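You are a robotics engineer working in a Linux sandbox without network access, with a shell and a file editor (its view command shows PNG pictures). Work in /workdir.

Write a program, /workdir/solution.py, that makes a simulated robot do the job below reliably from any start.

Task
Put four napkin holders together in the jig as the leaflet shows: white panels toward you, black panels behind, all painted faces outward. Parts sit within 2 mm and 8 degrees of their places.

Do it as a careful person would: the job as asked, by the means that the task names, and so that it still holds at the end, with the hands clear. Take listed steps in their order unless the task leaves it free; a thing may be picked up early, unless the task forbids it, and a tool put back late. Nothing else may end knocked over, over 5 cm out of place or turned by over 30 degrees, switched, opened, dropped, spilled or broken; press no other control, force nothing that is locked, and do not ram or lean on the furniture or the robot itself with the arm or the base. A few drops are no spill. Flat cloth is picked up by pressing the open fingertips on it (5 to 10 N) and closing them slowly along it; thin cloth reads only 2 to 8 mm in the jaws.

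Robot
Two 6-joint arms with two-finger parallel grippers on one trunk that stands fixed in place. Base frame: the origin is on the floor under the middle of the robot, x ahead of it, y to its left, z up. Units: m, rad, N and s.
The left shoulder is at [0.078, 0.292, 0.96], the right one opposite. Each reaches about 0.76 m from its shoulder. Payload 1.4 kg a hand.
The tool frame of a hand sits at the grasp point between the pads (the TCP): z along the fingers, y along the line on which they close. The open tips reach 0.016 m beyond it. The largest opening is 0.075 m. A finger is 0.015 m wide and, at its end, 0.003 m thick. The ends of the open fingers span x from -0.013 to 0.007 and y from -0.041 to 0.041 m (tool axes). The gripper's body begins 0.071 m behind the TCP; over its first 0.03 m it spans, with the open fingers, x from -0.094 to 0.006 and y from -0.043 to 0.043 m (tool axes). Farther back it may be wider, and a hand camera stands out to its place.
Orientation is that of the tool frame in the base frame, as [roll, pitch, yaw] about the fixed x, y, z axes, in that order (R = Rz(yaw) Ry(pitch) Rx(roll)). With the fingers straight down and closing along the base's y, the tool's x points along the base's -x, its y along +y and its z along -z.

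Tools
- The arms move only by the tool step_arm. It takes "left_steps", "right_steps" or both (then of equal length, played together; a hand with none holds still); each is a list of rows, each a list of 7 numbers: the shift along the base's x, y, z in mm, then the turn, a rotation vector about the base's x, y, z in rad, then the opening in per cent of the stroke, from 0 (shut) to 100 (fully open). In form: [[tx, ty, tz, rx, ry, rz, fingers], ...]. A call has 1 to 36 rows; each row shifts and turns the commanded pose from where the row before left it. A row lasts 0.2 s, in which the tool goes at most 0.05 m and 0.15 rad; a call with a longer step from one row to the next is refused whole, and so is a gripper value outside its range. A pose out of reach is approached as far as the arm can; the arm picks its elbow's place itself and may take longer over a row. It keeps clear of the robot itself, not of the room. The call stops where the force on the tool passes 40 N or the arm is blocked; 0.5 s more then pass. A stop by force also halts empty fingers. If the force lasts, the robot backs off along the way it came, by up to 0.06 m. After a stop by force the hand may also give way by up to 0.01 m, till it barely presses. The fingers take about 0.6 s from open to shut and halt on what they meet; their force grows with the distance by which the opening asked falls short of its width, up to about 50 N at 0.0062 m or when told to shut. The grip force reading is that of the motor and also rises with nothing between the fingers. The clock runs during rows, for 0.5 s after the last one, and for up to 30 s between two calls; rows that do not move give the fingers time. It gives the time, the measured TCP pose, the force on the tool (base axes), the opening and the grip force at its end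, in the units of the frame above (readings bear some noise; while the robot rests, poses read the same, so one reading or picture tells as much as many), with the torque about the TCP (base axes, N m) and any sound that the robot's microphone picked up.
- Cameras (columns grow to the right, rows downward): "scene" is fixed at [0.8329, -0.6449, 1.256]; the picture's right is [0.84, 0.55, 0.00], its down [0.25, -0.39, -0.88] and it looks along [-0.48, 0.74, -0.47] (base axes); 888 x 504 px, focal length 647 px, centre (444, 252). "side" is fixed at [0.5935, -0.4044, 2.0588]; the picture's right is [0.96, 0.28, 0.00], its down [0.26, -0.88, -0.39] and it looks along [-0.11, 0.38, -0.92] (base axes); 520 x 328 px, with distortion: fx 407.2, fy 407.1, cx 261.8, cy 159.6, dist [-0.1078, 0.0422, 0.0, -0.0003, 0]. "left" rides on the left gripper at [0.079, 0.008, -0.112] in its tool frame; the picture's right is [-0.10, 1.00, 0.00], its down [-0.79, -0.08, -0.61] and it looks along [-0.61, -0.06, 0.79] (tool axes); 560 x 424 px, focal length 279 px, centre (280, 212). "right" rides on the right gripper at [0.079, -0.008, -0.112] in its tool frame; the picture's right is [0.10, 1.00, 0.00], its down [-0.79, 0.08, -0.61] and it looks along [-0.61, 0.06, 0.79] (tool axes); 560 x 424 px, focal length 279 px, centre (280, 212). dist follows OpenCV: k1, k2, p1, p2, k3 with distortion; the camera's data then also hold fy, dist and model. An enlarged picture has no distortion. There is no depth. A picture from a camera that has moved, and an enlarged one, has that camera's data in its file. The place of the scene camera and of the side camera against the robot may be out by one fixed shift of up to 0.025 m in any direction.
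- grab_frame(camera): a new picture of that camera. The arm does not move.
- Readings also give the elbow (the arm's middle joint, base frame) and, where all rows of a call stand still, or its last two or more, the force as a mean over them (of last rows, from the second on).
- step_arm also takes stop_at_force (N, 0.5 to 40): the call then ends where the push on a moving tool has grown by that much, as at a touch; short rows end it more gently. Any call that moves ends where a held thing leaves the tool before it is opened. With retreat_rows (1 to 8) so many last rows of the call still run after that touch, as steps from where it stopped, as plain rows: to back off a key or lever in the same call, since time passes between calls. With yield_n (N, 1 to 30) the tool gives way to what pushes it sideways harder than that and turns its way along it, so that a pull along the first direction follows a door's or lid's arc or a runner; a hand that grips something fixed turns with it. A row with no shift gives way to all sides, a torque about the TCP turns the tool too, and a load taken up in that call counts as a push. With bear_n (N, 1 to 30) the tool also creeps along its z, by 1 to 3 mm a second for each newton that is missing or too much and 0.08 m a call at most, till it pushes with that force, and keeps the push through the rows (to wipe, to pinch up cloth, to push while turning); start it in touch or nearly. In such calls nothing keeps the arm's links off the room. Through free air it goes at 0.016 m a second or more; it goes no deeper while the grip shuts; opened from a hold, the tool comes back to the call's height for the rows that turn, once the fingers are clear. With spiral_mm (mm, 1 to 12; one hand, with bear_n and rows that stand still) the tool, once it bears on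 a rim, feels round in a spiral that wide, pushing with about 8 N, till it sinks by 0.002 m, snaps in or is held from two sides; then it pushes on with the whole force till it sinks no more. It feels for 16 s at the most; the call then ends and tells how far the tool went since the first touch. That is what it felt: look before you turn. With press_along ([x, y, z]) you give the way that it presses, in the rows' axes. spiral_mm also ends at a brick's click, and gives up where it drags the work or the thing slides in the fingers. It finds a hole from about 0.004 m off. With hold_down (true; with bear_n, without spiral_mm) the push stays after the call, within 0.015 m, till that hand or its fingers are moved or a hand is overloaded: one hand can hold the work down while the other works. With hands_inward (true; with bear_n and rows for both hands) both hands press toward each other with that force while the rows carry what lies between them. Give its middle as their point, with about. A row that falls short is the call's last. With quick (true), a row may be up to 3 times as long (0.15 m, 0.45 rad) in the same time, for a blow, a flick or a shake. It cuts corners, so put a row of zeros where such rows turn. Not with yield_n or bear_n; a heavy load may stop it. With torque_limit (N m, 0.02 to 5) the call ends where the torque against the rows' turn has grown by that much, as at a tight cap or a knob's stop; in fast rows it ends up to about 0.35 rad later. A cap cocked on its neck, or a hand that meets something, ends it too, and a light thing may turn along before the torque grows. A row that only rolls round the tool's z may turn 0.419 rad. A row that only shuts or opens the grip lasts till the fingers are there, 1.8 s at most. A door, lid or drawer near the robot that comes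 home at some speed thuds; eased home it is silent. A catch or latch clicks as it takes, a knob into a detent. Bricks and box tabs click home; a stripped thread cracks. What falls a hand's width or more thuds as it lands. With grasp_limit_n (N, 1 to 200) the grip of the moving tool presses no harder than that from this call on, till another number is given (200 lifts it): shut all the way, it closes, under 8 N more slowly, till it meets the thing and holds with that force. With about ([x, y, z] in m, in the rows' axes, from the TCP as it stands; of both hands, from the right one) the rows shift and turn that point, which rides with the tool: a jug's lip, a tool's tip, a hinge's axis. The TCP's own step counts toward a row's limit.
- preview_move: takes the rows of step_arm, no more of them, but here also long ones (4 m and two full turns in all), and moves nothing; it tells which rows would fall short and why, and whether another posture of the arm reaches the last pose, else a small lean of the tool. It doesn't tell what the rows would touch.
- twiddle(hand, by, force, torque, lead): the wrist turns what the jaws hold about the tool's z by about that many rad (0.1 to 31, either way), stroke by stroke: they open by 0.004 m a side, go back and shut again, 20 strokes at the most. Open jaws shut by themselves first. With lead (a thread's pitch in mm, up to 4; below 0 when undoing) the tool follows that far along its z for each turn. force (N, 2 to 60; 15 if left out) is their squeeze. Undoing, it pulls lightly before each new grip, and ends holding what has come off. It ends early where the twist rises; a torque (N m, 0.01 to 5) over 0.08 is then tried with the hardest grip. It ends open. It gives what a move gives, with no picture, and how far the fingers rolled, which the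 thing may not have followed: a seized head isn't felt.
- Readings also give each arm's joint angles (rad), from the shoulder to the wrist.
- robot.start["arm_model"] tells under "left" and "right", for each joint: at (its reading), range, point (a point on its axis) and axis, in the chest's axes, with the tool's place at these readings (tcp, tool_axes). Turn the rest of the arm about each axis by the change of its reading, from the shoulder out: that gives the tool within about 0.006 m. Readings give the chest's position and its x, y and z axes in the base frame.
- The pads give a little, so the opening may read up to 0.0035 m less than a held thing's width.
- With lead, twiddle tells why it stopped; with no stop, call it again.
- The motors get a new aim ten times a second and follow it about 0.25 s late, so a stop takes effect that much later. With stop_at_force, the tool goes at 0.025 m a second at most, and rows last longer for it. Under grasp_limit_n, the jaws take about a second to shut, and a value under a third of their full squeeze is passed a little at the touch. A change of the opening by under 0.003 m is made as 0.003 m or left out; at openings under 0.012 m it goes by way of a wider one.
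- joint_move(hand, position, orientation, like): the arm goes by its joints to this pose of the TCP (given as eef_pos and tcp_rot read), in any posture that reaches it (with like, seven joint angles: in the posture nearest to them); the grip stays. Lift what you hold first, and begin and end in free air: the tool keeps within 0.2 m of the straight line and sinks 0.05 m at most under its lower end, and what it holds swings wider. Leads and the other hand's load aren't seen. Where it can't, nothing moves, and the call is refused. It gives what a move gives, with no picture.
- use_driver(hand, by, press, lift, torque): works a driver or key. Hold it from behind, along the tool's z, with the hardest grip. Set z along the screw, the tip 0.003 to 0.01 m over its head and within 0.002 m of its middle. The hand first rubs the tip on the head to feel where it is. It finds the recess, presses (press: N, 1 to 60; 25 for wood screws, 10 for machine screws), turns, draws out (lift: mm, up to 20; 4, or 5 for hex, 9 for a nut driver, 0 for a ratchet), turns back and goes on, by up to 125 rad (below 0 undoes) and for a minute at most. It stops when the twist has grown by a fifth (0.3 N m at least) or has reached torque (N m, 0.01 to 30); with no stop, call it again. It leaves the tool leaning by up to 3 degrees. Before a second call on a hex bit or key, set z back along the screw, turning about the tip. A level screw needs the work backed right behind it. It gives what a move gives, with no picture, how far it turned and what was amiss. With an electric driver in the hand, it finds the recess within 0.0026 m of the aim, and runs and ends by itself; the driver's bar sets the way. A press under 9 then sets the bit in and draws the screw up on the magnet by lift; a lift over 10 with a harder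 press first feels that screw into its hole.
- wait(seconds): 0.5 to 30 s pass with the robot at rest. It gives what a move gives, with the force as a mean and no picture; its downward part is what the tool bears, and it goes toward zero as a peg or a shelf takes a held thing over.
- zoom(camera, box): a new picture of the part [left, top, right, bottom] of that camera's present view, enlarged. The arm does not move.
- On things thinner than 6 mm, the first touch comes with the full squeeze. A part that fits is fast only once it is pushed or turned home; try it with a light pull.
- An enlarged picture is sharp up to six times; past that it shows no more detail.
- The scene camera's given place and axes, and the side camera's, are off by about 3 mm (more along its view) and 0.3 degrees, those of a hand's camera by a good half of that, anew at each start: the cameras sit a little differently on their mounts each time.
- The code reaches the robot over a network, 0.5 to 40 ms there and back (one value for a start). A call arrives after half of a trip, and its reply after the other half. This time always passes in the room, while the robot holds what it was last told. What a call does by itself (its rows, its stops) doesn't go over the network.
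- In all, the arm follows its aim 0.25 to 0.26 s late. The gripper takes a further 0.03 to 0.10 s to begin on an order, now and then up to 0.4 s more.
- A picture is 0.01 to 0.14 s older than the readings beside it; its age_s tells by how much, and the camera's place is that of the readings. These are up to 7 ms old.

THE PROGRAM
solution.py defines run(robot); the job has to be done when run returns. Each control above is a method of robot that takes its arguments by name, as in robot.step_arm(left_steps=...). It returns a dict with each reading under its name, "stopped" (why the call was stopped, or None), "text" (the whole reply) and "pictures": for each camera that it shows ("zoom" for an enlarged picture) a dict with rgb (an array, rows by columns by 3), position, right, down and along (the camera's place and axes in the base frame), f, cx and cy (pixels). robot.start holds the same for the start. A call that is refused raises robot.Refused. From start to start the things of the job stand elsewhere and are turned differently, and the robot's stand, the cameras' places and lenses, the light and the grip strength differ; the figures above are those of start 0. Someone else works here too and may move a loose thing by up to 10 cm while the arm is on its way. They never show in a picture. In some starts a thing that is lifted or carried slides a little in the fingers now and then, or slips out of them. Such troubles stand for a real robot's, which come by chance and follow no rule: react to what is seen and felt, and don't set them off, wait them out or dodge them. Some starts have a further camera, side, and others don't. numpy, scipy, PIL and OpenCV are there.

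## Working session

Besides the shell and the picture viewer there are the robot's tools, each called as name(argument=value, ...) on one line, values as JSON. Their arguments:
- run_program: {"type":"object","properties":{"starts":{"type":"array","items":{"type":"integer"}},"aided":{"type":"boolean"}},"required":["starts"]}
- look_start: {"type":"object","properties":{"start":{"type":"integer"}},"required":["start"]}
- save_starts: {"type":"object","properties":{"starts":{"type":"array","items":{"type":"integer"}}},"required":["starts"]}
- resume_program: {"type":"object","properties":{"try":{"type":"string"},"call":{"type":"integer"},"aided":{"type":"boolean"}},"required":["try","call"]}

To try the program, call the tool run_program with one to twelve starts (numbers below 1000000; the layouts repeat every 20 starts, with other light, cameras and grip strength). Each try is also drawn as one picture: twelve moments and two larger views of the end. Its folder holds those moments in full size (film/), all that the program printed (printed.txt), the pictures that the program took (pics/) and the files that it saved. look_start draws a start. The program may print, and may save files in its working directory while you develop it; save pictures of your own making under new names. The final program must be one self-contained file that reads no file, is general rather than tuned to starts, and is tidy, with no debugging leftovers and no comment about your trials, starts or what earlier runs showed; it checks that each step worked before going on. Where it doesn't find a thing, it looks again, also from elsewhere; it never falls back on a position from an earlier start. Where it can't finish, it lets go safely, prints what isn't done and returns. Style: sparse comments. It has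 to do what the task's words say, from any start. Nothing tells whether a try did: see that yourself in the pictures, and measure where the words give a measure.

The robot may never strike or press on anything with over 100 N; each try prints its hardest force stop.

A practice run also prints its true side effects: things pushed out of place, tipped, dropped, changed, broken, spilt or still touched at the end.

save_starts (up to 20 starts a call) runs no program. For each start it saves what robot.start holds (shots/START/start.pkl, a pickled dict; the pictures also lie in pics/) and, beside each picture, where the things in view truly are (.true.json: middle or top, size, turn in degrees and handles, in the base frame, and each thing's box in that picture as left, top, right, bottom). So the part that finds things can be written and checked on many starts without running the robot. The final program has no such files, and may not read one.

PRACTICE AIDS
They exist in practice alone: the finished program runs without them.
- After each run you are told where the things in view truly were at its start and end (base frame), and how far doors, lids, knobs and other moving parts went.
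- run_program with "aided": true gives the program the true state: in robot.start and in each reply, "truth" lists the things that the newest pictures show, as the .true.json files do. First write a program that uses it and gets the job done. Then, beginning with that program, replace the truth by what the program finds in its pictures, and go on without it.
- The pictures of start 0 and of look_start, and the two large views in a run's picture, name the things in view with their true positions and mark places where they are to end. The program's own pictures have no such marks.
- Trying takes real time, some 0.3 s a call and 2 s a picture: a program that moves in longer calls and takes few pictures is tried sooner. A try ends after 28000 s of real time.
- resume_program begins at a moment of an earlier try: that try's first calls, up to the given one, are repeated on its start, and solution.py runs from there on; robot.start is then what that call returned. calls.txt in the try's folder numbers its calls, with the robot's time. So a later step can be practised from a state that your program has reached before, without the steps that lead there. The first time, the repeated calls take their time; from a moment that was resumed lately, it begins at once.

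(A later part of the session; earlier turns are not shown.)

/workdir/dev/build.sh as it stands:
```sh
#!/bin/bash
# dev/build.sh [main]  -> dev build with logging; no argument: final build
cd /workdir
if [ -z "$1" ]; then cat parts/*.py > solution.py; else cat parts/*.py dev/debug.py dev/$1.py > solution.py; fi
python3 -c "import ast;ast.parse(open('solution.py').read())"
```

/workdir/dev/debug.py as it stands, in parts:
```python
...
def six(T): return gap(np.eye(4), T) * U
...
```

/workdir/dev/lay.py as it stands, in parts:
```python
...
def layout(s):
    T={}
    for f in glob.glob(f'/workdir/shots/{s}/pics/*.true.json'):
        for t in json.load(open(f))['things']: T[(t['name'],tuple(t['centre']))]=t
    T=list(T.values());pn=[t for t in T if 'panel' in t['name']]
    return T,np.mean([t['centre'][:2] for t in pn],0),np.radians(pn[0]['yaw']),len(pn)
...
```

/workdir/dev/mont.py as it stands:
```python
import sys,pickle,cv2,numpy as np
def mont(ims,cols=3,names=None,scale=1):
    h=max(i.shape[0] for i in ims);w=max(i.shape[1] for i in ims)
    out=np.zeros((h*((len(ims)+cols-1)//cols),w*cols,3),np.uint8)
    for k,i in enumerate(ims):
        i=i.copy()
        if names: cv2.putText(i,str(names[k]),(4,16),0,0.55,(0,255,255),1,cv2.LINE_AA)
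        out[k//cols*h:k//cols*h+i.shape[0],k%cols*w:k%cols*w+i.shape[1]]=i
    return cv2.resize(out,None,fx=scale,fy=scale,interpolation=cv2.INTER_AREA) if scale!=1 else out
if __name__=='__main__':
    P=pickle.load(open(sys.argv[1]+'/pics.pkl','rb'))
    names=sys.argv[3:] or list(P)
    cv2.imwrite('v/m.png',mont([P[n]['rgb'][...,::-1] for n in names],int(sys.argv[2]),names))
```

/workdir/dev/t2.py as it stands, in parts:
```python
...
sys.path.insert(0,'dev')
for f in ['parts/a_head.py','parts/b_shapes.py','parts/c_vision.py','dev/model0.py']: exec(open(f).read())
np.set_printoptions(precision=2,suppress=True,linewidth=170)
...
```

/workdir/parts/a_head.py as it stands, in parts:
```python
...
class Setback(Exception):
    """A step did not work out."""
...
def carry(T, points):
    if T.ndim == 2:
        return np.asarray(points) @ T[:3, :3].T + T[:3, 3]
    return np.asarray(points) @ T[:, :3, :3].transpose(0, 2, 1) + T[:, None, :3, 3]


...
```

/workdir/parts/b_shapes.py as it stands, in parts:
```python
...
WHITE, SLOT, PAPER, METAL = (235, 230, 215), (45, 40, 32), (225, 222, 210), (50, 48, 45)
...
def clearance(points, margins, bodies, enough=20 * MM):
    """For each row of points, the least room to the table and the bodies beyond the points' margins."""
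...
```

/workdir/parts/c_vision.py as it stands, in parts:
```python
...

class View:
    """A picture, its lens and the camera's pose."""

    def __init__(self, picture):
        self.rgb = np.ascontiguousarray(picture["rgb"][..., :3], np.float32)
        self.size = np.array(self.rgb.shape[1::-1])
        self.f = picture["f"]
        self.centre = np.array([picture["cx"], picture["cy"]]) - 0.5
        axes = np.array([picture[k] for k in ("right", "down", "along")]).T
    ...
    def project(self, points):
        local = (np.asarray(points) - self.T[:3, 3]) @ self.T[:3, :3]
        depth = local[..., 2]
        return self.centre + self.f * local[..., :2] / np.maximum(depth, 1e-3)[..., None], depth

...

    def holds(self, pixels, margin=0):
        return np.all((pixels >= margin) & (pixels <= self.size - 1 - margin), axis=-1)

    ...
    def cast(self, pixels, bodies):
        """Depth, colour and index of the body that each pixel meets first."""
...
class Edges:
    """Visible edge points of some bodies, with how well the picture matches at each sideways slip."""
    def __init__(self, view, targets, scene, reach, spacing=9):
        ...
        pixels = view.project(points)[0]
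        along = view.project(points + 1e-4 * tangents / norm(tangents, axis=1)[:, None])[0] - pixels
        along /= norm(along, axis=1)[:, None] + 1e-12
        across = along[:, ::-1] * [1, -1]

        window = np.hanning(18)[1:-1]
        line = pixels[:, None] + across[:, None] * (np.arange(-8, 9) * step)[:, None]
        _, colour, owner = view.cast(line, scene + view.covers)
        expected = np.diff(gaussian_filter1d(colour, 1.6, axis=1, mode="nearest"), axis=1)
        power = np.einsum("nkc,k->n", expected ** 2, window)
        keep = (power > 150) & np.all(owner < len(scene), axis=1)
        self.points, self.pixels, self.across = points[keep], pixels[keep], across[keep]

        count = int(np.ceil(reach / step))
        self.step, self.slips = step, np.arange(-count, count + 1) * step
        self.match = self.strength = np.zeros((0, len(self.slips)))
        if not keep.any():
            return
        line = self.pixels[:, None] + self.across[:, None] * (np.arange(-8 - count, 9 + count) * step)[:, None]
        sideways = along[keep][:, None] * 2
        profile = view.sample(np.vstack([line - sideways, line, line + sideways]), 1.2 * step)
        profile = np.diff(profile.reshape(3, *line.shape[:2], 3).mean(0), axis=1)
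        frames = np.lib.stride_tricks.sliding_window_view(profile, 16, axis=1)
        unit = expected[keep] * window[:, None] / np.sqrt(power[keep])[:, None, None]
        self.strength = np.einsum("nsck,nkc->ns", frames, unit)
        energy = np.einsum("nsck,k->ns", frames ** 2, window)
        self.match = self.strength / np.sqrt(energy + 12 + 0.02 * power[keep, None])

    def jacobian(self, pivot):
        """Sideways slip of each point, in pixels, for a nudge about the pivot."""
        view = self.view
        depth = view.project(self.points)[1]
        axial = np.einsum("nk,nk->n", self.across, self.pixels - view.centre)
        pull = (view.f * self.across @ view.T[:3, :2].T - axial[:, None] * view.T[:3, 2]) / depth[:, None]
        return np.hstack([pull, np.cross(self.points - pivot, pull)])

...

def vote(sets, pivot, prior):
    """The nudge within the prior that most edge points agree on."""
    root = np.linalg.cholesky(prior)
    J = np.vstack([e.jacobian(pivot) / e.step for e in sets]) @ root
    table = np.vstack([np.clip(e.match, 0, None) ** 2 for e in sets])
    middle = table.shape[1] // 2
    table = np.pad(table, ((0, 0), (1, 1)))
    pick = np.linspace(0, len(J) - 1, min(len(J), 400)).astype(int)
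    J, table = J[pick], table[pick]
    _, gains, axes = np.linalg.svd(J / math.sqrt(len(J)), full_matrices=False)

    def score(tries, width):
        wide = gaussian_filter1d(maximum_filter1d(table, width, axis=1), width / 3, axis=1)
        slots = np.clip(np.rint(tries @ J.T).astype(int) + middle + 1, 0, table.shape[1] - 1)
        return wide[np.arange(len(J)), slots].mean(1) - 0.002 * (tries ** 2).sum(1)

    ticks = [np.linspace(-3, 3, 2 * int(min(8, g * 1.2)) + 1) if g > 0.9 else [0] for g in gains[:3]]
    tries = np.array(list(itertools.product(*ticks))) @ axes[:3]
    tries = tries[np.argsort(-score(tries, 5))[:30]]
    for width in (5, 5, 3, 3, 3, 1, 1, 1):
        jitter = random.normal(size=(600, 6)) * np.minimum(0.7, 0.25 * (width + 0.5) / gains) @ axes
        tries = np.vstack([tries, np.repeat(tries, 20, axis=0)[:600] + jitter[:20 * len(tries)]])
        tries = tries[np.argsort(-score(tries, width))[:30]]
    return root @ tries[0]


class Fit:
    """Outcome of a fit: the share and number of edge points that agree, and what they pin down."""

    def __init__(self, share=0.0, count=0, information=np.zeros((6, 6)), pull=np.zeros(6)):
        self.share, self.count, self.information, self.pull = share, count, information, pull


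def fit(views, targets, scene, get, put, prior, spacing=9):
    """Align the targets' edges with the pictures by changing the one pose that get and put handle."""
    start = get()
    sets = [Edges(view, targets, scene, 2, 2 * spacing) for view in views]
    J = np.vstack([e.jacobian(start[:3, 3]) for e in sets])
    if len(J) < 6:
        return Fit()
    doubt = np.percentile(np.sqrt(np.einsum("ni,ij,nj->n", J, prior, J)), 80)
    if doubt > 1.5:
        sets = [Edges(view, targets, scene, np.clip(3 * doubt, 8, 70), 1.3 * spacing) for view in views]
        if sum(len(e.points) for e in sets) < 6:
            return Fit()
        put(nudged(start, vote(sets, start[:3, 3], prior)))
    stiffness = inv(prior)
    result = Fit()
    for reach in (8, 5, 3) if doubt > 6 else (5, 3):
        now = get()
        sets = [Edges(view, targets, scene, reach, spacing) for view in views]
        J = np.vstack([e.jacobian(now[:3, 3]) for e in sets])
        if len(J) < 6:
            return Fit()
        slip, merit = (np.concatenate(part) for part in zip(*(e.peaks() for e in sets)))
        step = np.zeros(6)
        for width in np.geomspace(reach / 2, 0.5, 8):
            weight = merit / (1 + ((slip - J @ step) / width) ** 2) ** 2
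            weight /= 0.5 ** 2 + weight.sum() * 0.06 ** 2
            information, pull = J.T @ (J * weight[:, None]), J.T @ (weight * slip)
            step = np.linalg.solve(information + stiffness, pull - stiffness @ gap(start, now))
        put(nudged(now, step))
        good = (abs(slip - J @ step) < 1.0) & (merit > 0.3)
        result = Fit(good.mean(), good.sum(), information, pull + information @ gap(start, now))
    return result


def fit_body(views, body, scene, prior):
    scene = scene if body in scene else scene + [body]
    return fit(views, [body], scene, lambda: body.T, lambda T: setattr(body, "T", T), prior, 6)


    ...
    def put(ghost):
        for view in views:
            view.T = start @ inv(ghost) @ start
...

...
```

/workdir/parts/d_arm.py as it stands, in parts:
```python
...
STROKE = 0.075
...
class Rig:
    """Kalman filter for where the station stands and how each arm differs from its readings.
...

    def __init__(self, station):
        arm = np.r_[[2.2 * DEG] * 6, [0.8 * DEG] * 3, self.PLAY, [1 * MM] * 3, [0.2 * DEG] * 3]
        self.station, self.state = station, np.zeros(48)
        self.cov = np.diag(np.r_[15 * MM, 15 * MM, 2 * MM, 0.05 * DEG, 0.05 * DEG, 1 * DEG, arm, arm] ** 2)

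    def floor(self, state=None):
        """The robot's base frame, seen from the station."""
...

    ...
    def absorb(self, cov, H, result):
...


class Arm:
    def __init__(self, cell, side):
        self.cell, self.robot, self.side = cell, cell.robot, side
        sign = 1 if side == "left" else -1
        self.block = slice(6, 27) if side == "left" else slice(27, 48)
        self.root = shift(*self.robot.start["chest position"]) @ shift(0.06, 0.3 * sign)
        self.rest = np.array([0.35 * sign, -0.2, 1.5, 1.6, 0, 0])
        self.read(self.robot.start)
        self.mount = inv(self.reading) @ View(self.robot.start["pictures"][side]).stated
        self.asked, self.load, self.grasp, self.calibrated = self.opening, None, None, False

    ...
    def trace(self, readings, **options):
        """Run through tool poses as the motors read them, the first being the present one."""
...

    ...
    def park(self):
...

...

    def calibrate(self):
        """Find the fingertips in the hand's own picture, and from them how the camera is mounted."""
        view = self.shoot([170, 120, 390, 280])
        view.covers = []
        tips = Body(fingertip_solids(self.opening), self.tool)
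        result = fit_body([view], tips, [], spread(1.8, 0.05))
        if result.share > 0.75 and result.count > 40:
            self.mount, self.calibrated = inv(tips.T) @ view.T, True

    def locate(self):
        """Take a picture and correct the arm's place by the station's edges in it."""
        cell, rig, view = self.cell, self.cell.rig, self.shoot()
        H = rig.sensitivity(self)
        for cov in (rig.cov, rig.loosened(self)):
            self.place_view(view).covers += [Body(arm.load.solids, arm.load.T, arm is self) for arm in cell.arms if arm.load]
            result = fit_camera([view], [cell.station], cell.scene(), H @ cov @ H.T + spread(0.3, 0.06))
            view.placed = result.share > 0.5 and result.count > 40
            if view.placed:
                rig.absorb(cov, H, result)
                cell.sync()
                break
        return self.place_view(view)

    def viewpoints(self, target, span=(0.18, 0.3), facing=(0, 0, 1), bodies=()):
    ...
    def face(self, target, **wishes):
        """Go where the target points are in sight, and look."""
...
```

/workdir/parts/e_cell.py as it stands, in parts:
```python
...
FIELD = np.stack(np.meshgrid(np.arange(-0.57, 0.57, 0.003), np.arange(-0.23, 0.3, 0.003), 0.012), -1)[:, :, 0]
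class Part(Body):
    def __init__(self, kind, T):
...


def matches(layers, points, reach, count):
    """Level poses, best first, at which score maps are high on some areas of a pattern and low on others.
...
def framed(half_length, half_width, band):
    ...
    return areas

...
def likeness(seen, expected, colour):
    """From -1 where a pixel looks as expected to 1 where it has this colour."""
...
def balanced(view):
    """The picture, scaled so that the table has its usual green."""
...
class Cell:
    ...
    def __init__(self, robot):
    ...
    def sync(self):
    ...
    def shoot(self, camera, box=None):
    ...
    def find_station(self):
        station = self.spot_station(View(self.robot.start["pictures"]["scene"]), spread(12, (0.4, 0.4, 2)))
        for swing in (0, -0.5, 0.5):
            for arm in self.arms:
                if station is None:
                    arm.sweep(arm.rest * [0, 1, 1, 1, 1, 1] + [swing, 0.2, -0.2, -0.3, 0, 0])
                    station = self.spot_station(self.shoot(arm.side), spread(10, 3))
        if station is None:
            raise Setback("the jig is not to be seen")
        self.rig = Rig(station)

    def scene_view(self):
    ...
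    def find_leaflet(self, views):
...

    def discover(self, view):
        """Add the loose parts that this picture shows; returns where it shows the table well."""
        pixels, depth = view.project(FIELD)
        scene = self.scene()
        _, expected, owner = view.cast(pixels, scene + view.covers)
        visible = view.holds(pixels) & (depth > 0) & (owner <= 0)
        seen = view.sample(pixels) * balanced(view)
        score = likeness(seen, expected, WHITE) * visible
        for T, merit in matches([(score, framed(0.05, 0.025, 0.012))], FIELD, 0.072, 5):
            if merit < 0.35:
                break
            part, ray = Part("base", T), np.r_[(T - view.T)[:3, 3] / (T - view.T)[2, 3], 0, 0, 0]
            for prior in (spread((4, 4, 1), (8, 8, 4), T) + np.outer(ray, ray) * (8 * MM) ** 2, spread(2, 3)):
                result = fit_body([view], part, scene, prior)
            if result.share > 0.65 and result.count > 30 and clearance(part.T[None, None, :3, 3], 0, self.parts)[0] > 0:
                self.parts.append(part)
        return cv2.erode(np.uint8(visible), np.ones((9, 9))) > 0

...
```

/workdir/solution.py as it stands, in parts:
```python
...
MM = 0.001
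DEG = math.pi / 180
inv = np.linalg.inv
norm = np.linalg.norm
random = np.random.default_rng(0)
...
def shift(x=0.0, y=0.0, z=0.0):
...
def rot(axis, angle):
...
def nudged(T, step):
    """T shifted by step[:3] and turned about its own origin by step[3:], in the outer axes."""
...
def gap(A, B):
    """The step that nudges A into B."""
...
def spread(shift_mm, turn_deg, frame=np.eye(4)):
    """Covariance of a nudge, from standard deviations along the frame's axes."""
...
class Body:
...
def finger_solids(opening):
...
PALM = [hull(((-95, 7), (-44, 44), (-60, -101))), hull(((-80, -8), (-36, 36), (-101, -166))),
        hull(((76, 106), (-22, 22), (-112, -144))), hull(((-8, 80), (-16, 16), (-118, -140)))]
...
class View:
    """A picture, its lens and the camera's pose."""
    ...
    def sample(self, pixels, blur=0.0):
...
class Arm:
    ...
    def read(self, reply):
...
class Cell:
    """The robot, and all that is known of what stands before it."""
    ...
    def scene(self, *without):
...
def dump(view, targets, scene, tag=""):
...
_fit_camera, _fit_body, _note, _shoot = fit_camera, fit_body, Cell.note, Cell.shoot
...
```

```bash
cd /workdir; cat > dev/ov.py <<'E'
import sys,cv2;sys.path.insert(0,'/workdir/dev');from mont import mont
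import glob
d=sys.argv[1];ims=[];names=sys.argv[4:]
for n in names:
    f=f'{d}/o{int(n):03d}.jpg' if n.isdigit() else glob.glob(f'{d}/{n}*')[0]
    i=cv2.imread(f)
    if i.shape[1]>560: i=cv2.resize(i,(560,round(i.shape[0]*560/i.shape[1])),interpolation=cv2.INTER_AREA)
    ims.append(i)
cv2.imwrite('/workdir/v/m.png',mont(ims,int(sys.argv[2]),names,float(sys.argv[3])))
E
sed -e 's/  */ /g' runs/008_start1/log.txt | cut -c1-170
```

```text
 0.0 c0 fit - ['start'] 0.08 40 moved [ 20.35 -9.04 -10.06 0.49 -0.02 -3.09] at [ 20.35 -9.04 -10.06 0.49 -0.02 -3.09] o001
 0.0 c0 fit - ['start'] 0.08 41 moved [-0.36 -0.47 -0.99 -0.07 0.31 -0.15] at [ 19.99 -9.52 -11.05 0.41 0.28 -3.24] o002
 0.0 c0 fit - ['start'] 0.07 39 moved [ -2.04 -3.88 -14.66 -0.42 -0.01 1.38] at [ -2.04 -3.88 -14.66 -0.42 -0.01 1.38] o003
 0.0 c0 fit - ['start'] 0.09 46 moved [ 0.42 -0.01 0. -0.08 0.24 0.27] at [ -1.62 -3.89 -14.66 -0.5 0.23 1.65] o004
 0.0 c0 fit - ['start'] 0.04 19 moved [ 25.89 8.24 -14.11 -0.01 -0.05 -0.93] at [ 25.89 8.24 -14.11 -0.01 -0.05 -0.93] o005
 0.0 c0 fit - ['start'] 0.04 7 moved [ 1.66 -3.23 -2.89 0. -1.09 0.62] at [ 27.55 5.01 -17.01 -0. -1.14 -0.31] o006
 0.0 c0 fit - ['start'] 0.09 57 moved [ -9.54 -6.08 -10.91 -0.45 0.3 -2.26] at [ -9.54 -6.08 -10.91 -0.45 0.3 -2.26] o007
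 0.0 c0 fit - ['start'] 0.08 51 moved [-0.05 -0.32 -0.91 -0.64 0.18 0.16] at [ -9.59 -6.39 -11.82 -1.09 0.47 -2.1 ] o008
 4.1 c2 fit - ['l2'] 0.02 6 moved [ 1.4 -8.34 5.59 -2.78 -2.55 1.61] at [ 1.4 -8.34 5.59 -2.78 -2.55 1.61] o009
 4.1 c2 fit - ['l2'] 0.02 7 moved [ 0.34 -0.41 -0.09 -0. -0.22 0.18] at [ 1.74 -8.74 5.49 -2.78 -2.77 1.79] o010
 4.1 c2 fit - ['l2'] 0.44 129 moved [ 2.37 -14.62 27.8 6.14 -2.41 -1.81] at [ 2.37 -14.62 27.8 6.14 -2.41 -1.81] o011
 4.1 c2 fit - ['l2'] 0.43 126 moved [ 0.34 0.16 0.92 0.16 -0.24 0.02] at [ 2.72 -14.46 28.72 6.31 -2.64 -1.78] o012
 4.1 c2 fit - ['l2'] 0.02 7 moved [-2.38 -3.05 10.55 -2.8 -1. -1.35] at [-2.38 -3.05 10.55 -2.8 -1. -1.35] o013
 4.1 c2 fit - ['l2'] 0.02 9 moved [-0.8 -0.91 -0.16 -0.13 -0.03 0.12] at [-3.18 -3.96 10.39 -2.94 -1.03 -1.23] o014
 4.1 c2 fit - ['l2'] 0.33 99 moved [-3.92 10.58 22.73 0.06 -1.73 4.09] at [-3.92 10.58 22.73 0.06 -1.73 4.09] o015
 4.1 c2 fit - ['l2'] 0.41 116 moved [ 0.53 -1.74 1.31 0.79 -0.32 0.79] at [-3.39 8.84 24.04 0.85 -2.08 4.87] o016
 12.3 c4 fit - ['r4'] 0.24 164 moved [-0.37 -1.33 3.67 8.8 2.29 -0.13] at [-0.37 -1.33 3.67 8.8 2.29 -0.13] o017
 12.3 c4 fit - ['r4'] 0.25 173 moved [-0.19 -0.32 -0.18 0.27 -0.02 0.11] at [-0.56 -1.65 3.49 9.07 2.28 -0.01] o018
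 12.3 c4 fit - ['r4'] 0.17 104 moved [-6.08 23.96 -2.96 8.45 3.26 6.13] at [-6.08 23.96 -2.96 8.45 3.26 6.13] o019
 12.3 c4 fit - ['r4'] 0.18 110 moved [-0.94 0.98 -0.06 1.35 0.22 -0.38] at [-7.02 24.94 -3.02 9.83 3.39 5.78] o020
 12.3 c4 fit - ['r4'] 0.27 137 moved [ 14.2 -29.07 9.32 3.63 -0.22 4.21] at [ 14.2 -29.07 9.32 3.63 -0.22 4.21] o021
 12.3 c4 fit - ['r4'] 0.27 138 moved [-0. 0.21 -0.29 0.02 -0.06 -0.05] at [ 14.2 -28.86 9.03 3.64 -0.28 4.16] o022
 12.3 c4 fit - ['r4'] 0.77 397 moved [-31.21 -22.23 7.95 2.88 1.2 5.41] at [-31.21 -22.23 7.95 2.88 1.2 5.41] o023
 12.3 c4 fit - ['r4'] 0.88 463 moved [ 0.01 -0.18 -0.22 0.05 0.02 0.02] at [-31.2 -22.41 7.73 2.93 1.22 5.43] o024
 12.3 c5 cam l5 0.72 97 [ 9.97 -29.83 8.12 -2.98 1.74 4.22] o025
 12.3 c6 cam r6 0.27 106 [-19.04 -31.8 5.63 -4.24 -0.96 -0.96] o026
 12.3 c6 cam r6 0.27 105 [-19.01 -31.94 5.67 -4.23 -0.95 -1. ] o027
 12.3 c7 cam s7 0.78 230 [ -8.42 24.15 -10.26 -0.01 -0.24 -0.52] o028
 12.3 c7 fit - ['s7'] 0.57 74 moved [-7.37 23.75 0.97 0.13 -0.02 0.66] at [ 92.63 185.75 0.97 0.13 -0.01 -5.34] o029
 21.2 c11 fit - ['l11z'] 0.95 80 moved [ 0.53 1.29 -1.25 0.01 -0.03 0.02] at [-661.04 -243.2 305.39 -145.92 96.3 16.65] o030
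 32.1 c15 cam l15 0.44 95 [-1.33 12.76 -5.98 -2.34 0.89 -0.83] o031
 32.1 c15 cam l15 0.61 135 [-2.56 45.22 -6.03 -2.48 0.66 -0.88] o032
 42.3 c18 fit - ['r18z'] 0.67 56 moved [ 0.13 2.09 -1.27 -0.01 -0.01 0. ] at [ 92.92 -192.55 302.83 -95.25 138.61 11.72] o033
 51.1 c21 cam r21 0.91 238 [-21. 3.87 -5.23 -2.77 -1.06 0.94] o034
 51.1 c21 fit base ['r21'] 0.00 0 moved [0. 0. 0. 0. 0. 0.] at [-87. -56. 12. 0. 0. 45.] o035
 51.1 c21 fit base ['r21'] 0.00 0 moved [0. 0. 0. 0. 0. 0.] at [-87. -56. 12. 0. 0. 45.] o036
 51.1 c21 fit base ['r21'] 0.00 0 moved [0. 0. 0. 0. 0. 0.] at [-60. -26. 12. 0. 0. 50.] o037
 51.1 c21 fit base ['r21'] 0.00 0 moved [0. 0. 0. 0. 0. 0.] at [-60. -26. 12. 0. 0. 50.] o038
 51.1 c22 fit - ['r22z'] 0.92 77 moved [ 1.32 0.18 -2.51 -0.01 0. 0.02] at [ -70.71 -14.76 173.06 -24.89 -161.65 -0.42] o039
 54.1 c24 cam r24 0.92 259 [-2.79 -2.67 -3.99 -0.64 0.65 0.17] o040
 54.1 c24 fit base ['r24'] 0.00 0 moved [0. 0. 0. 0. 0. 0.] at [ 66. 46. 12. 0. 0. 115.] o041
 54.1 c24 fit base ['r24'] 0.00 0 moved [0. 0. 0. 0. 0. 0.] at [ 66. 46. 12. 0. 0. 115.] o042
 54.1 c24 fit base ['r24'] 1.00 46 moved [ 0.53 0.64 1.93 2.59 -5.02 0.23] at [ 237.53 -151.36 13.93 -6.37 -4.86 160.05] o043
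 54.1 c24 fit base ['r24'] 0.98 47 moved [ 0.42 -0.04 0.2 0.28 -0.98 0.25] at [ 237.95 -151.39 14.12 -7.68 -5.5 160.24] o044
 59.6 c27 cam r27 0.65 150 [-1.56 -3.75 -5.62 -0.62 0.58 0.17] o045
 59.6 c27 fit - ['s7', 'l15', 'r21', 'r24', 'r27'] 0.70 246 moved [ 2.36 1.86 0.81 0.08 -0.18 0.79] at [ 92.36 179.86 0.81 0.09 -0.17 -5.21] o046 o047 o048 o049 o050
```

```bash
cd /workdir; python3 dev/ov.py runs/008_start1 3 .85 25 26 32 34 43 45
```

```text
(no output)
```

View /workdir/v/m.png

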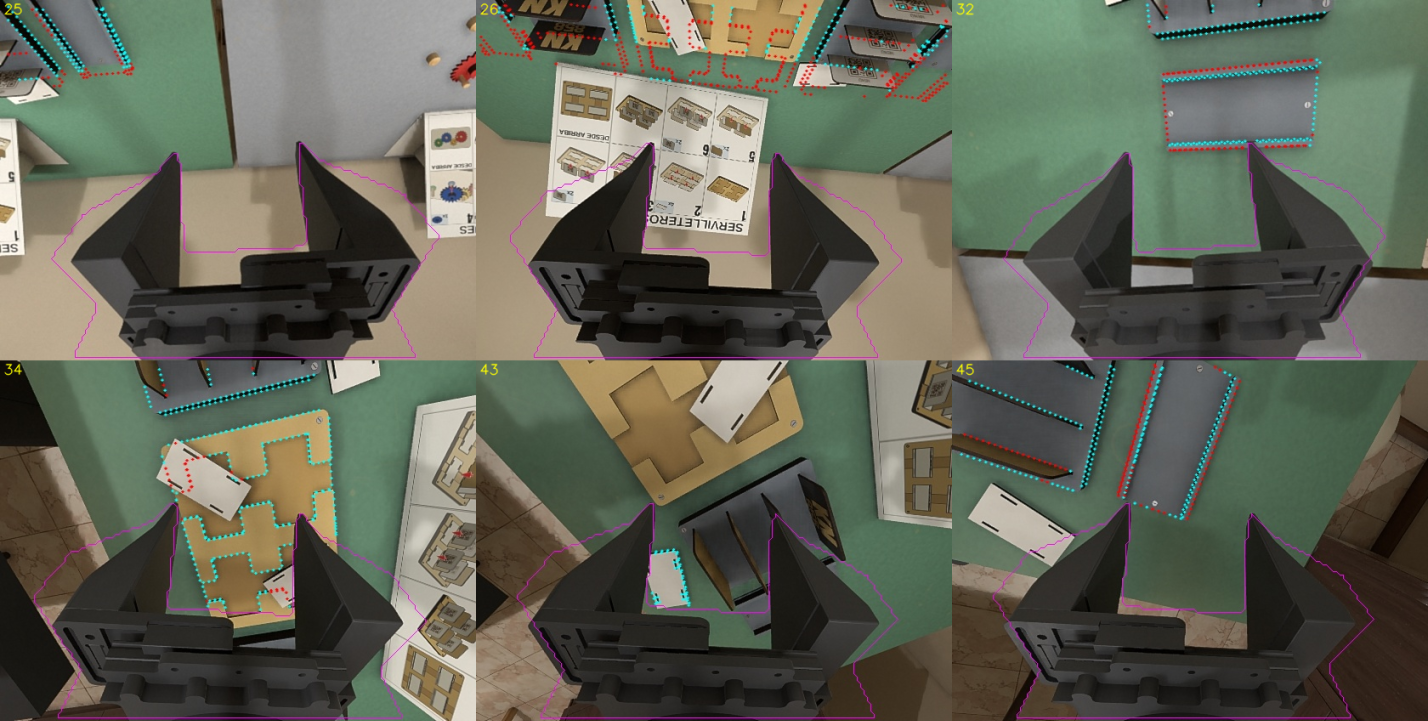

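```bash
cd /workdir; cat > dev/t_tray.py <<'E'
import sys,pickle,os;sys.path.insert(0,'/workdir');os.chdir('/workdir/tmp')
from solution import *
class R: pass
from lay import layout
from mont import mont
ims=[]
for s in range(20):
    r=R();r.start=pickle.load(open(f'/workdir/shots/{s}/start.pkl','rb'))
    c=Cell(r);_,C,yaw,_=layout(s)
    P=r.start['pictures']['side'];v=View(P);v.T=inv(shift(*C,.74)@rot('z',yaw))@v.stated
    pts=np.stack(np.meshgrid(np.arange(-.5,.5,.0015),np.arange(.13,-.13,-.0015),.012),-1)[:,:,0]
    loc=(pts-v.T[:3,3])@v.T[:3,:3];K=np.array([[P['f'],0,P['cx']-.5],[0,P.get('fy',P['f']),P['cy']-.5],[0,0,1]])
    px=cv2.projectPoints(loc.reshape(-1,3),np.zeros(3),np.zeros(3),K,np.array(P.get('dist',[0]*5),float))[0].reshape(*pts.shape[:2],2)
    ims.append(np.uint8(v.sample(px))[...,::-1])
cv2.imwrite('/workdir/v/m.png',mont(ims[:12],2,range(12)))
E
python3 dev/t_tray.py
```

```text
(no output)
```

View /workdir/v/m.png

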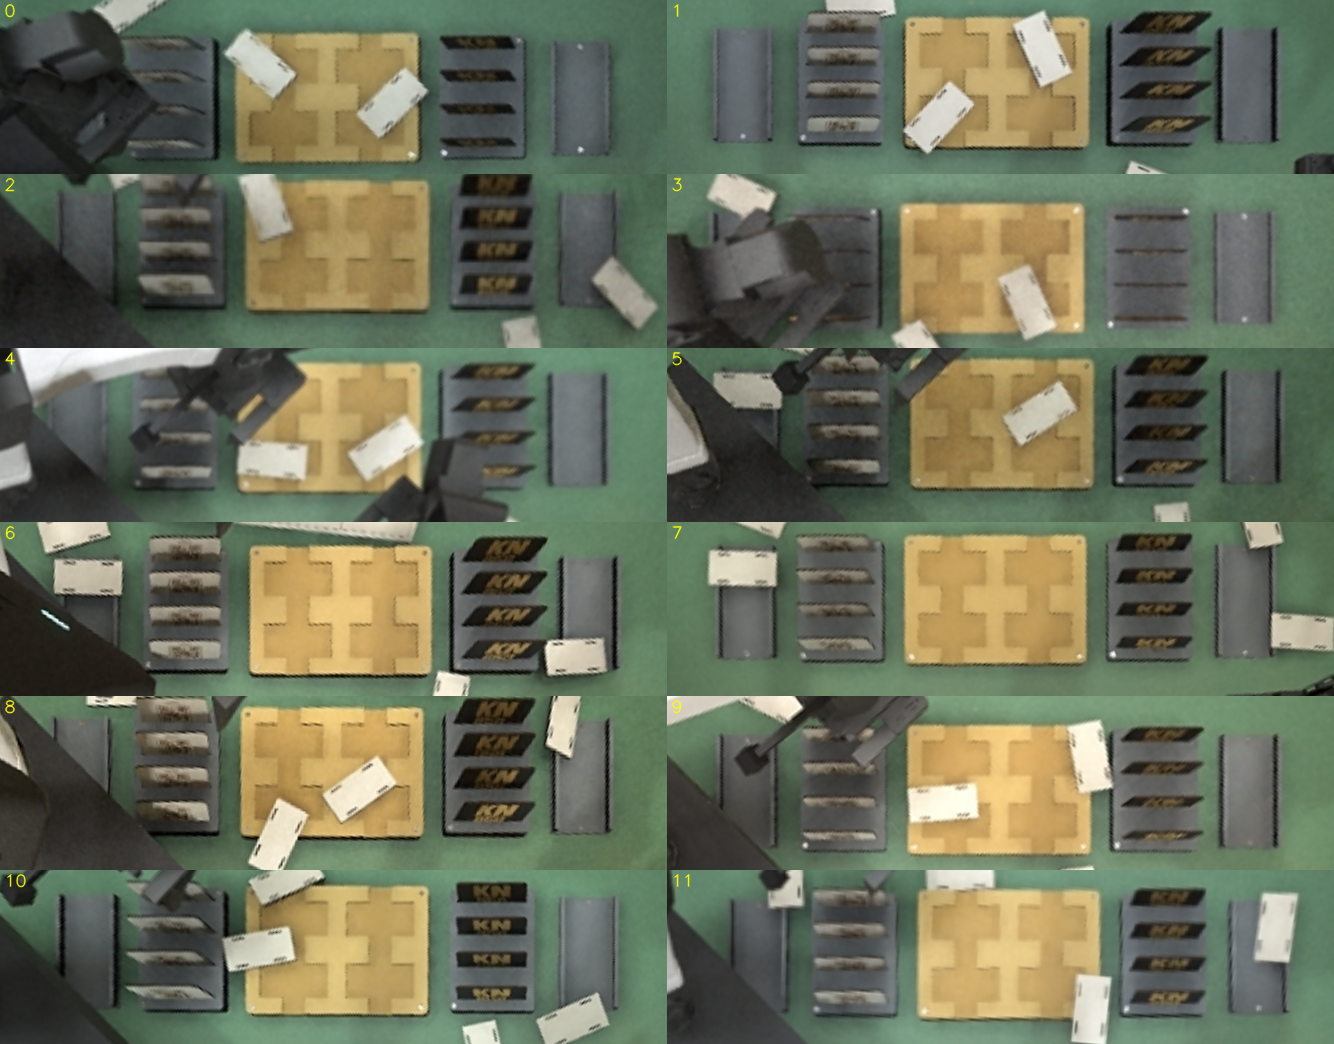

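```bash
cd /workdir; ls runs/008_start1/pics | tr '\n' ' '; python3 -c "
import cv2,numpy as np
a=cv2.imread('runs/008_start1/o045.jpg')[0:200,170:370];b=cv2.imread('runs/008_start1/pics/027_right.png')[0:200,170:370]
cv2.imwrite('v/m.png',cv2.resize(np.hstack([a,b]),None,fx=3,fy=3,interpolation=cv2.INTER_CUBIC))"
```

```text
000_left.json 000_left.png 000_right.json 000_right.png 000_scene.json 000_scene.png 000_side.json 000_side.png 002_left.json 002_left.png 005_right.json 005_right.png 006_left.json 006_left.png 007_right.json 007_right.png 008_scene.json 008_scene.png 013_zoom.json 013_zoom.png 018_left.json 018_left.png 022_zoom.json 022_zoom.png 026_right.json 026_right.png 027_zoom.json 027_zoom.png 029_right.json 029_right.png 033_right.json 033_right.png [ WARN:0@0.008] global loadsave.cpp:275 findDecoder imread_('runs/008_start1/pics/027_right.png'): can't open/read file: check file path/integrity
Traceback (most recent call last):
  File "<string>", line 3, in <module>
    a=cv2.imread('runs/008_start1/o045.jpg')[0:200,170:370];b=cv2.imread('runs/008_start1/pics/027_right.png')[0:200,170:370]
                                                              ~~~~~~~~~~~~~~~~~~~~~~~~~~~~~~~~~~~~~~~~~~~~~~~~^^^^^^^^^^^^^^^
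TypeError: 'NoneType' object is not subscriptable
```

View /workdir/v/m.png

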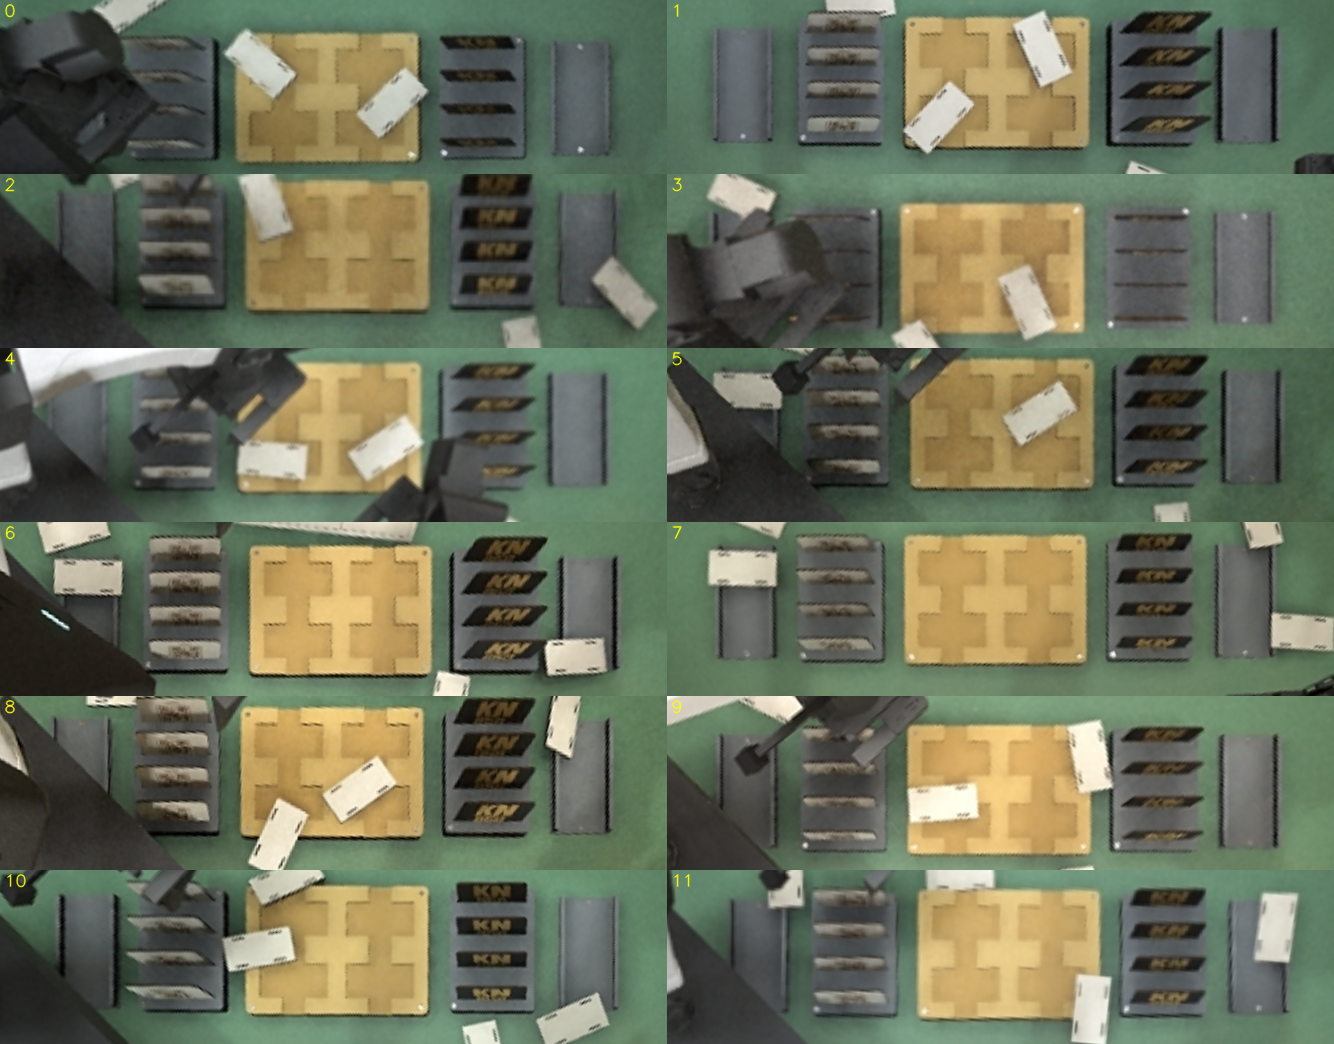

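```bash
cd /workdir; python3 -c "
import cv2,numpy as np
a=cv2.imread('runs/008_start1/o045.jpg')[0:200,170:370];b=cv2.imread('runs/008_start1/pics/033_right.png')[0:200,170:370]
cv2.imwrite('v/m.png',cv2.resize(np.hstack([a,b]),None,fx=2.5,fy=2.5,interpolation=cv2.INTER_CUBIC))" && echo ok
```

```text
ok
```

View /workdir/v/m.png

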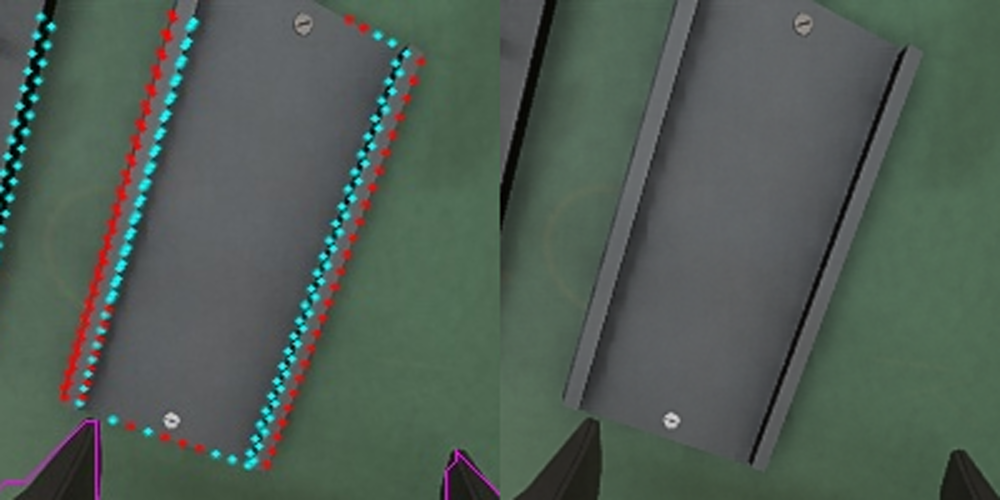

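```bash
cd /workdir; python3 - <<'E'
s=open('parts/c_vision.py').read()
a=s.index('def vote(');b=s.index('class Fit:')
s=s[:a]+'''def vote(sets, pivot, prior):
    """The nudge within the prior that most edge points agree on."""
    root = np.linalg.cholesky(prior + 1e-14 * np.eye(6))
    J = np.vstack([e.jacobian(pivot) / e.step for e in sets]) @ root
    table = np.vstack([np.clip(e.match, 0, None) ** 2 for e in sets])
    table = np.pad(table, ((0, 0), (1, 1)))
    pick = np.linspace(0, len(J) - 1, min(len(J), 300)).astype(int)
    J, table = np.float32(J[pick]), table[pick]
    _, gains, axes = np.linalg.svd(J / math.sqrt(len(J)), full_matrices=False)
    middles = np.arange(len(J)) * table.shape[1] + table.shape[1] // 2

    def best(tries, width, count):
        wide = np.float32(gaussian_filter1d(maximum_filter1d(table, width, axis=1), width / 3, axis=1))
        slips = np.clip(np.rint(np.float32(tries) @ J.T), -(table.shape[1] // 2), table.shape[1] // 2)
        score = wide.ravel()[slips.astype(np.int32) + middles].mean(1) - 0.002 * (tries ** 2).sum(1)
        return tries[np.argsort(-score)[:count]]

    count = int(np.clip(40 * np.prod(np.maximum(gains, 1)), 1000, 20000))
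    tries = best(random.normal(size=(count, 6)) * np.minimum(1.3, gains) @ axes, 5, 60)
    for width in (5, 5, 3, 3, 3, 3, 1, 1, 1):
        jitter = random.normal(size=(15 * len(tries), 6)) * np.minimum(0.7, 0.25 * (width + 0.5) / gains) @ axes
        tries = best(np.vstack([tries, np.repeat(tries, 15, axis=0) + jitter]), width, 20 + 8 * width)
    return root @ tries[0]


'''+s[b:]
a=s.index('    if doubt > 1.5:');b=s.index('    stiffness = inv(prior)')
s=s[:a]+'''    for scale in (1, 0.3):
        if doubt * scale > (1.5 if scale == 1 else 2.5):
            sets = [Edges(view, targets, scene, np.clip(3 * doubt * scale, 8, 70), 1.3 * spacing) for view in views]
            if sum(len(e.points) for e in sets) < 6:
                return Fit()
            put(nudged(get(), vote(sets, get()[:3, 3], prior * scale ** 2)))
'''+s[b:]
s=s.replace('''        expected = np.diff(gaussian_filter1d(colour, 1.6''','''        expected = np.diff(gaussian_filter1d(colour @ HUES, 1.6''').replace("profile = np.diff(profile.reshape(3, *line.shape[:2], 3).mean(0), axis=1)","profile = np.diff(profile.reshape(3, *line.shape[:2], 3).mean(0) @ HUES, axis=1)")
s=s.replace('''class View:''','''HUES = np.float32(1.6 * np.eye(3) - 0.25)


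class View:''')
open('parts/c_vision.py','w').write(s)
E
dev/build.sh main_survey; cat > dev/t_cap.py <<'E'
import sys,pickle,os;sys.path.insert(0,'/workdir');os.chdir('/workdir/tmp')
import solution as M
from solution import *
class R: pass
from lay import layout
G=[];rg=np.random.default_rng(1)
r=R();r.start=pickle.load(open(f'/workdir/shots/6/start.pkl','rb'));c=Cell(r);c.leaflet.T=shift(y=2)
if not os.path.exists('cap.pkl'):
  for s in(6,12,27):
    P=pickle.load(open(f'/workdir/runs/006_start{s}/pics.pkl','rb'));_,C,yaw,_=layout(s%20)
    for k,p in P.items():
        if not isinstance(p,dict) or abs(p['f']-279)>3: continue
        best=None
        for t in range(3):
            v=View(p);v.T=inv(shift(*C,.74)@rot('z',yaw))@v.stated
            v.covers=[Body(finger_solids(.075)+PALM[:1],v.T@inv(c.arms[0].mount),True)]
            f=M._fit_camera([v],[c.station],c.scene(),spread(14,2.5))
            if best is None or f.count>best[0].count: best=(f,v.T)
        if best[0].share>.55: G.append((p,best[1],best[0].share,best[0].count))
  pickle.dump(G,open('cap.pkl','wb'))
G=pickle.load(open('cap.pkl','rb'))[::2];print(len(G))
for a,b in eval(sys.argv[1]):
  M.HUES=np.float32(a*np.eye(3)-b)
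  for mm,dg in((3,.6),(8,1.5),(15,3)):
    ok=[];sh=[];bad=[];t0=time.time();rg=np.random.default_rng(1)
    for p,T,_,_ in G:
        v=View(p);v.T=nudged(T,rg.normal(size=6)*np.repeat([mm*MM,dg*DEG],3)*1.2)
        v.covers=[Body(finger_solids(.075)+PALM[:1],v.T@inv(c.arms[0].mount),True)]
        f=M._fit_camera([v],[c.station],c.scene(),spread(mm,dg));ok.append(norm(gap(T,v.T)[:3])<.003);(sh if ok[-1] else bad).append(f.share)
    print(a,b,mm,'ok %.2f'%np.mean(ok),'share',np.percentile(sh,[0,20,50]),'bad',np.sort(bad)[-4:],'%.2fs'%((time.time()-t0)/len(G)))
E
python3 dev/t_cap.py "[(1,0),(1.6,.25),(2.2,.5),(3,.8)]"
```

```text
28
1 0 3 ok 0.93 share [0.64 0.75 0.88] bad [0.75 0.89] 0.09s
1 0 8 ok 1.00 share [0.65 0.76 0.88] bad [] 0.13s
1 0 15 ok 0.93 share [0.5  0.76 0.87] bad [0.27 0.48] 0.13s
1.6 0.25 3 ok 0.93 share [0.65 0.79 0.88] bad [0.82 0.92] 0.08s
1.6 0.25 8 ok 0.96 share [0.66 0.8  0.88] bad [0.91] 0.13s
1.6 0.25 15 ok 0.96 share [0.65 0.8  0.9 ] bad [0.26] 0.13s
2.2 0.5 3 ok 0.93 share [0.7  0.81 0.88] bad [0.87 0.94] 0.09s
2.2 0.5 8 ok 0.93 share [0.7  0.82 0.88] bad [0.85 0.92] 0.14s
2.2 0.5 15 ok 1.00 share [0.7  0.81 0.88] bad [] 0.13s
3 0.8 3 ok 0.93 share [0.71 0.8  0.88] bad [0.86 0.93] 0.08s
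3 0.8 8 ok 0.96 share [0.71 0.81 0.89] bad [0.86] 0.13s
3 0.8 15 ok 1.00 share [0.73 0.84 0.88] bad [] 0.13s
```

```bash
cd /workdir; python3 - <<'E'
s=open('parts/c_vision.py').read()
s=s.replace("1.6 * np.eye(3) - 0.25","2.2 * np.eye(3) - 0.5")
s=s.replace('''    def __init__(self, share=0.0, count=0, information=np.zeros((6, 6)), pull=np.zeros(6)):
        self.share, self.count, self.information, self.pull = share, count, information, pull
''','''    def __init__(self, count=0, total=0, information=np.zeros((6, 6)), pull=np.zeros(6)):
        self.count, self.total, self.share = count, total, count / max(total, 1)
        self.information, self.pull = information, pull
''').replace("Fit(good.mean(), good.sum(), information","Fit(good.sum(), len(good), information").replace("Outcome of a fit: the share and number of edge points that agree, and what they pin down.","Outcome of a fit: how many of the visible edge points agree, and what they pin down.")
s=s.replace('''    def holds(self''','''    def box(self, points, least=100):
        """The part of the picture, in its own proportions, that holds these points."""
        pixels = np.clip(self.project(points)[0], 0, self.size)
        extent = self.size * np.clip((np.ptp(pixels, axis=0) / self.size).max() * 1.15, least / self.size[0], 1)
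        corner = np.clip((pixels.min(0) + pixels.max(0) - extent) / 2, 0, self.size - extent)
        return np.r_[corner, corner + extent]

    def holds(self''')
open('parts/c_vision.py','w').write(s)

s=open('parts/d_arm.py').read()
s=s.replace("self.asked, self.load, self.grasp, self.calibrated = self.opening, None, None, False","self.asked, self.load, self.grasp, self.calibrated = STROKE, None, None, False")
s=s.replace('''        self.mount = inv(self.reading) @ View(self.robot.start["pictures"][side]).stated
''','''        self.lens = View(self.robot.start["pictures"][side])
        self.mount = inv(self.reading) @ self.lens.stated
''')
s=s.replace('''    def calibrate(self):''','''    def frame(self, points, least=100):
        self.lens.T = self.tool @ self.mount
        return self.lens.box(points, least)

    def calibrate(self):''')
s=s.replace('''    def locate(self):''','''    def locate(self, box=None):''').replace("self.cell.rig, self.shoot()","self.cell.rig, self.shoot(box)")
s=s.replace('''            view.placed = result.share > 0.5 and result.count > 40
''','''            unsure = np.trace((H @ cov @ H.T)[:3, :3]) > (12 * MM) ** 2
            view.placed = result.share > 0.55 and result.count > (170 if unsure else 40)
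''')
s=s.replace('''            if view.placed:
                rig.absorb(cov, H, result)
                cell.sync()
                break
''','''            if view.placed:
                rig.absorb(cov, H, result)
                cell.sync()
            if view.placed or result.total < 80:
                break
''')
open('parts/d_arm.py','w').write(s)

s=open('parts/e_cell.py').read()
s=s.replace('''        self.rig = Rig(station)
''','''        self.rig = Rig(station, rough)
''').replace('''        for swing in (0, -0.5, 0.5):''','''        rough = station is None
        for swing in (0, -0.5, 0.5):''')
a=s.index('    def discover(')
s=s[:a]+'''    def loose(self, kind=None):
        return [part for part in self.scene()[2:] if not part.seat and kind in (None, part.kind)]

    def refit(self, part, views, priors):
        """Correct a part's pose from pictures: True if it is there, False if it is gone, None if it is hidden."""
        before = part.T
        for prior in priors:
            result = fit_body(views, part, self.scene(), prior)
            if result.share > 0.62 and result.count > 20:
                return True
            part.T = before
        return False if result.total > 30 and result.share < 0.4 else None

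    def discover(self, view):
        """Update the loose parts from this picture; returns where it shows the table well."""
        for part in self.loose():
            if not part.racked and self.refit(part, [view], [spread(2, 2), spread(5, 5)]) is False:
                self.parts.remove(part)
        pixels, depth = view.project(FIELD)
        _, expected, owner = view.cast(pixels, self.scene() + view.covers)
        visible = view.holds(pixels) & (depth > 0) & (owner <= 0)
        score = likeness(view.sample(pixels) * balanced(view), expected, WHITE) * visible
        for T, merit in matches([(score, framed(0.05, 0.025, 0.012))], FIELD, 0.072, 5):
            if merit < 0.35 or sum(part.kind == "base" for part in self.parts) == 4:
                break
            ray = np.r_[(T - view.T)[:3, 3] / (T - view.T)[2, 3], 0, 0, 0]
            for height in np.arange(0.0055, 0.04, 0.001):
                part = Part("base", nudged(T, ray * (height - T[2, 3])))
                if clearance(carry(part.T, part.skin)[None], 0, [self.station])[0] > -0.5 * MM:
                    break
            fit_body([view], part, self.scene(), spread((4, 4, 1), (8, 8, 4), T) + np.outer(ray, ray) * (6 * MM) ** 2)
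            result = fit_body([view], part, self.scene(), spread(2, 4))
            if result.share > 0.7 and result.count > 55 and clearance(part.T[None, None, :3, 3], 0, self.parts)[0] > 0:
                self.parts.append(part)
        return cv2.erode(np.uint8(visible), np.ones((17, 17))) > 0

    def nearest_arms(self, point):
        return sorted(self.arms, key=lambda arm: norm((self.rig.floor() @ arm.root)[:2, 3] - point[:2]))

    def search(self, satisfied, unseen=None):
        """Look over the table, first where most of it is unseen, till enough is found."""
        unseen = np.ones(FIELD.shape[:2]) if unseen is None else unseen
        for _ in range(14):
            if satisfied():
                return
            worth = cv2.GaussianBlur(unseen * (FIELD[..., 1] < 0.2), (0, 0), 20, borderType=cv2.BORDER_CONSTANT)
            spot = FIELD[np.unravel_index(worth.argmax(), worth.shape)]
            unseen *= np.where(norm(FIELD - spot, axis=2) < 0.08, 0.5, 1)
            for arm in self.nearest_arms(spot):
                try:
                    arm.other.park()
                    view = arm.face([spot], span=(0.26, 0.33))
                except Setback:
                    continue
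                self.views.append(view)
                unseen *= np.where(self.discover(view), 0.1, 1)
                break

    def survey(self):
        self.views = [self.scene_view()]
        if self.views[0].placed:
            self.find_leaflet(self.views)
        unseen = np.ones(FIELD.shape[:2])
        for arm in self.nearest_arms(np.zeros(3))[::-1]:
            for attempt in range(4):
                arm.other.park()
                view = arm.face([[0, 0, 0.02]], span=(0.32, 0.38))
                if not arm.calibrated:
                    arm.calibrate()
                    view = arm.locate()
                if view.placed and (arm.calibrated or attempt > 1):
                    break
            else:
                raise Setback(f"the {arm.side} hand's camera does not make out the jig")
            self.views.append(view)
            self.find_leaflet(self.views)
            unseen *= np.where(self.discover(view), 0.1, 1)
        self.search(lambda: len(self.loose("base")) == 4, unseen)
'''
open('parts/e_cell.py','w').write(s)
s=open('parts/d_arm.py').read()
s=s.replace('''    def __init__(self, station):''','''    def __init__(self, station, rough):''').replace('''        self.cov = np.diag(np.r_[15 * MM, 15 * MM, 2 * MM, 0.05 * DEG, 0.05 * DEG, 1 * DEG, arm, arm] ** 2)
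''','''        place, turn = (25 * MM, 3 * DEG) if rough else (13 * MM, 0.5 * DEG)
        self.cov = np.diag(np.r_[place, place, 2 * MM, 0.05 * DEG, 0.05 * DEG, turn, arm, arm] ** 2)
''')
open('parts/d_arm.py','w').write(s)
E
cat > dev/main_survey.py <<'E'
def run(robot):
    t=time.process_time();cell=Cell(robot);cell.find_station();cell.survey()
    print(len(cell.loose("base")),"bases; leaflet",six(cell.leaflet.T).round(0)[[0,1,5]],[a.calibrated for a in cell.arms],len(cell.views),"views; cpu %.0f"%(time.process_time()-t))
    pickle.dump(dict(parts=[(p.kind,p.T) for p in cell.parts],leaflet=cell.leaflet.T,station=cell.rig.station,state=cell.rig.state,cov=cell.rig.cov),open("world.pkl","wb"))
E
dev/build.sh main_survey
```

```text
(no output)
```

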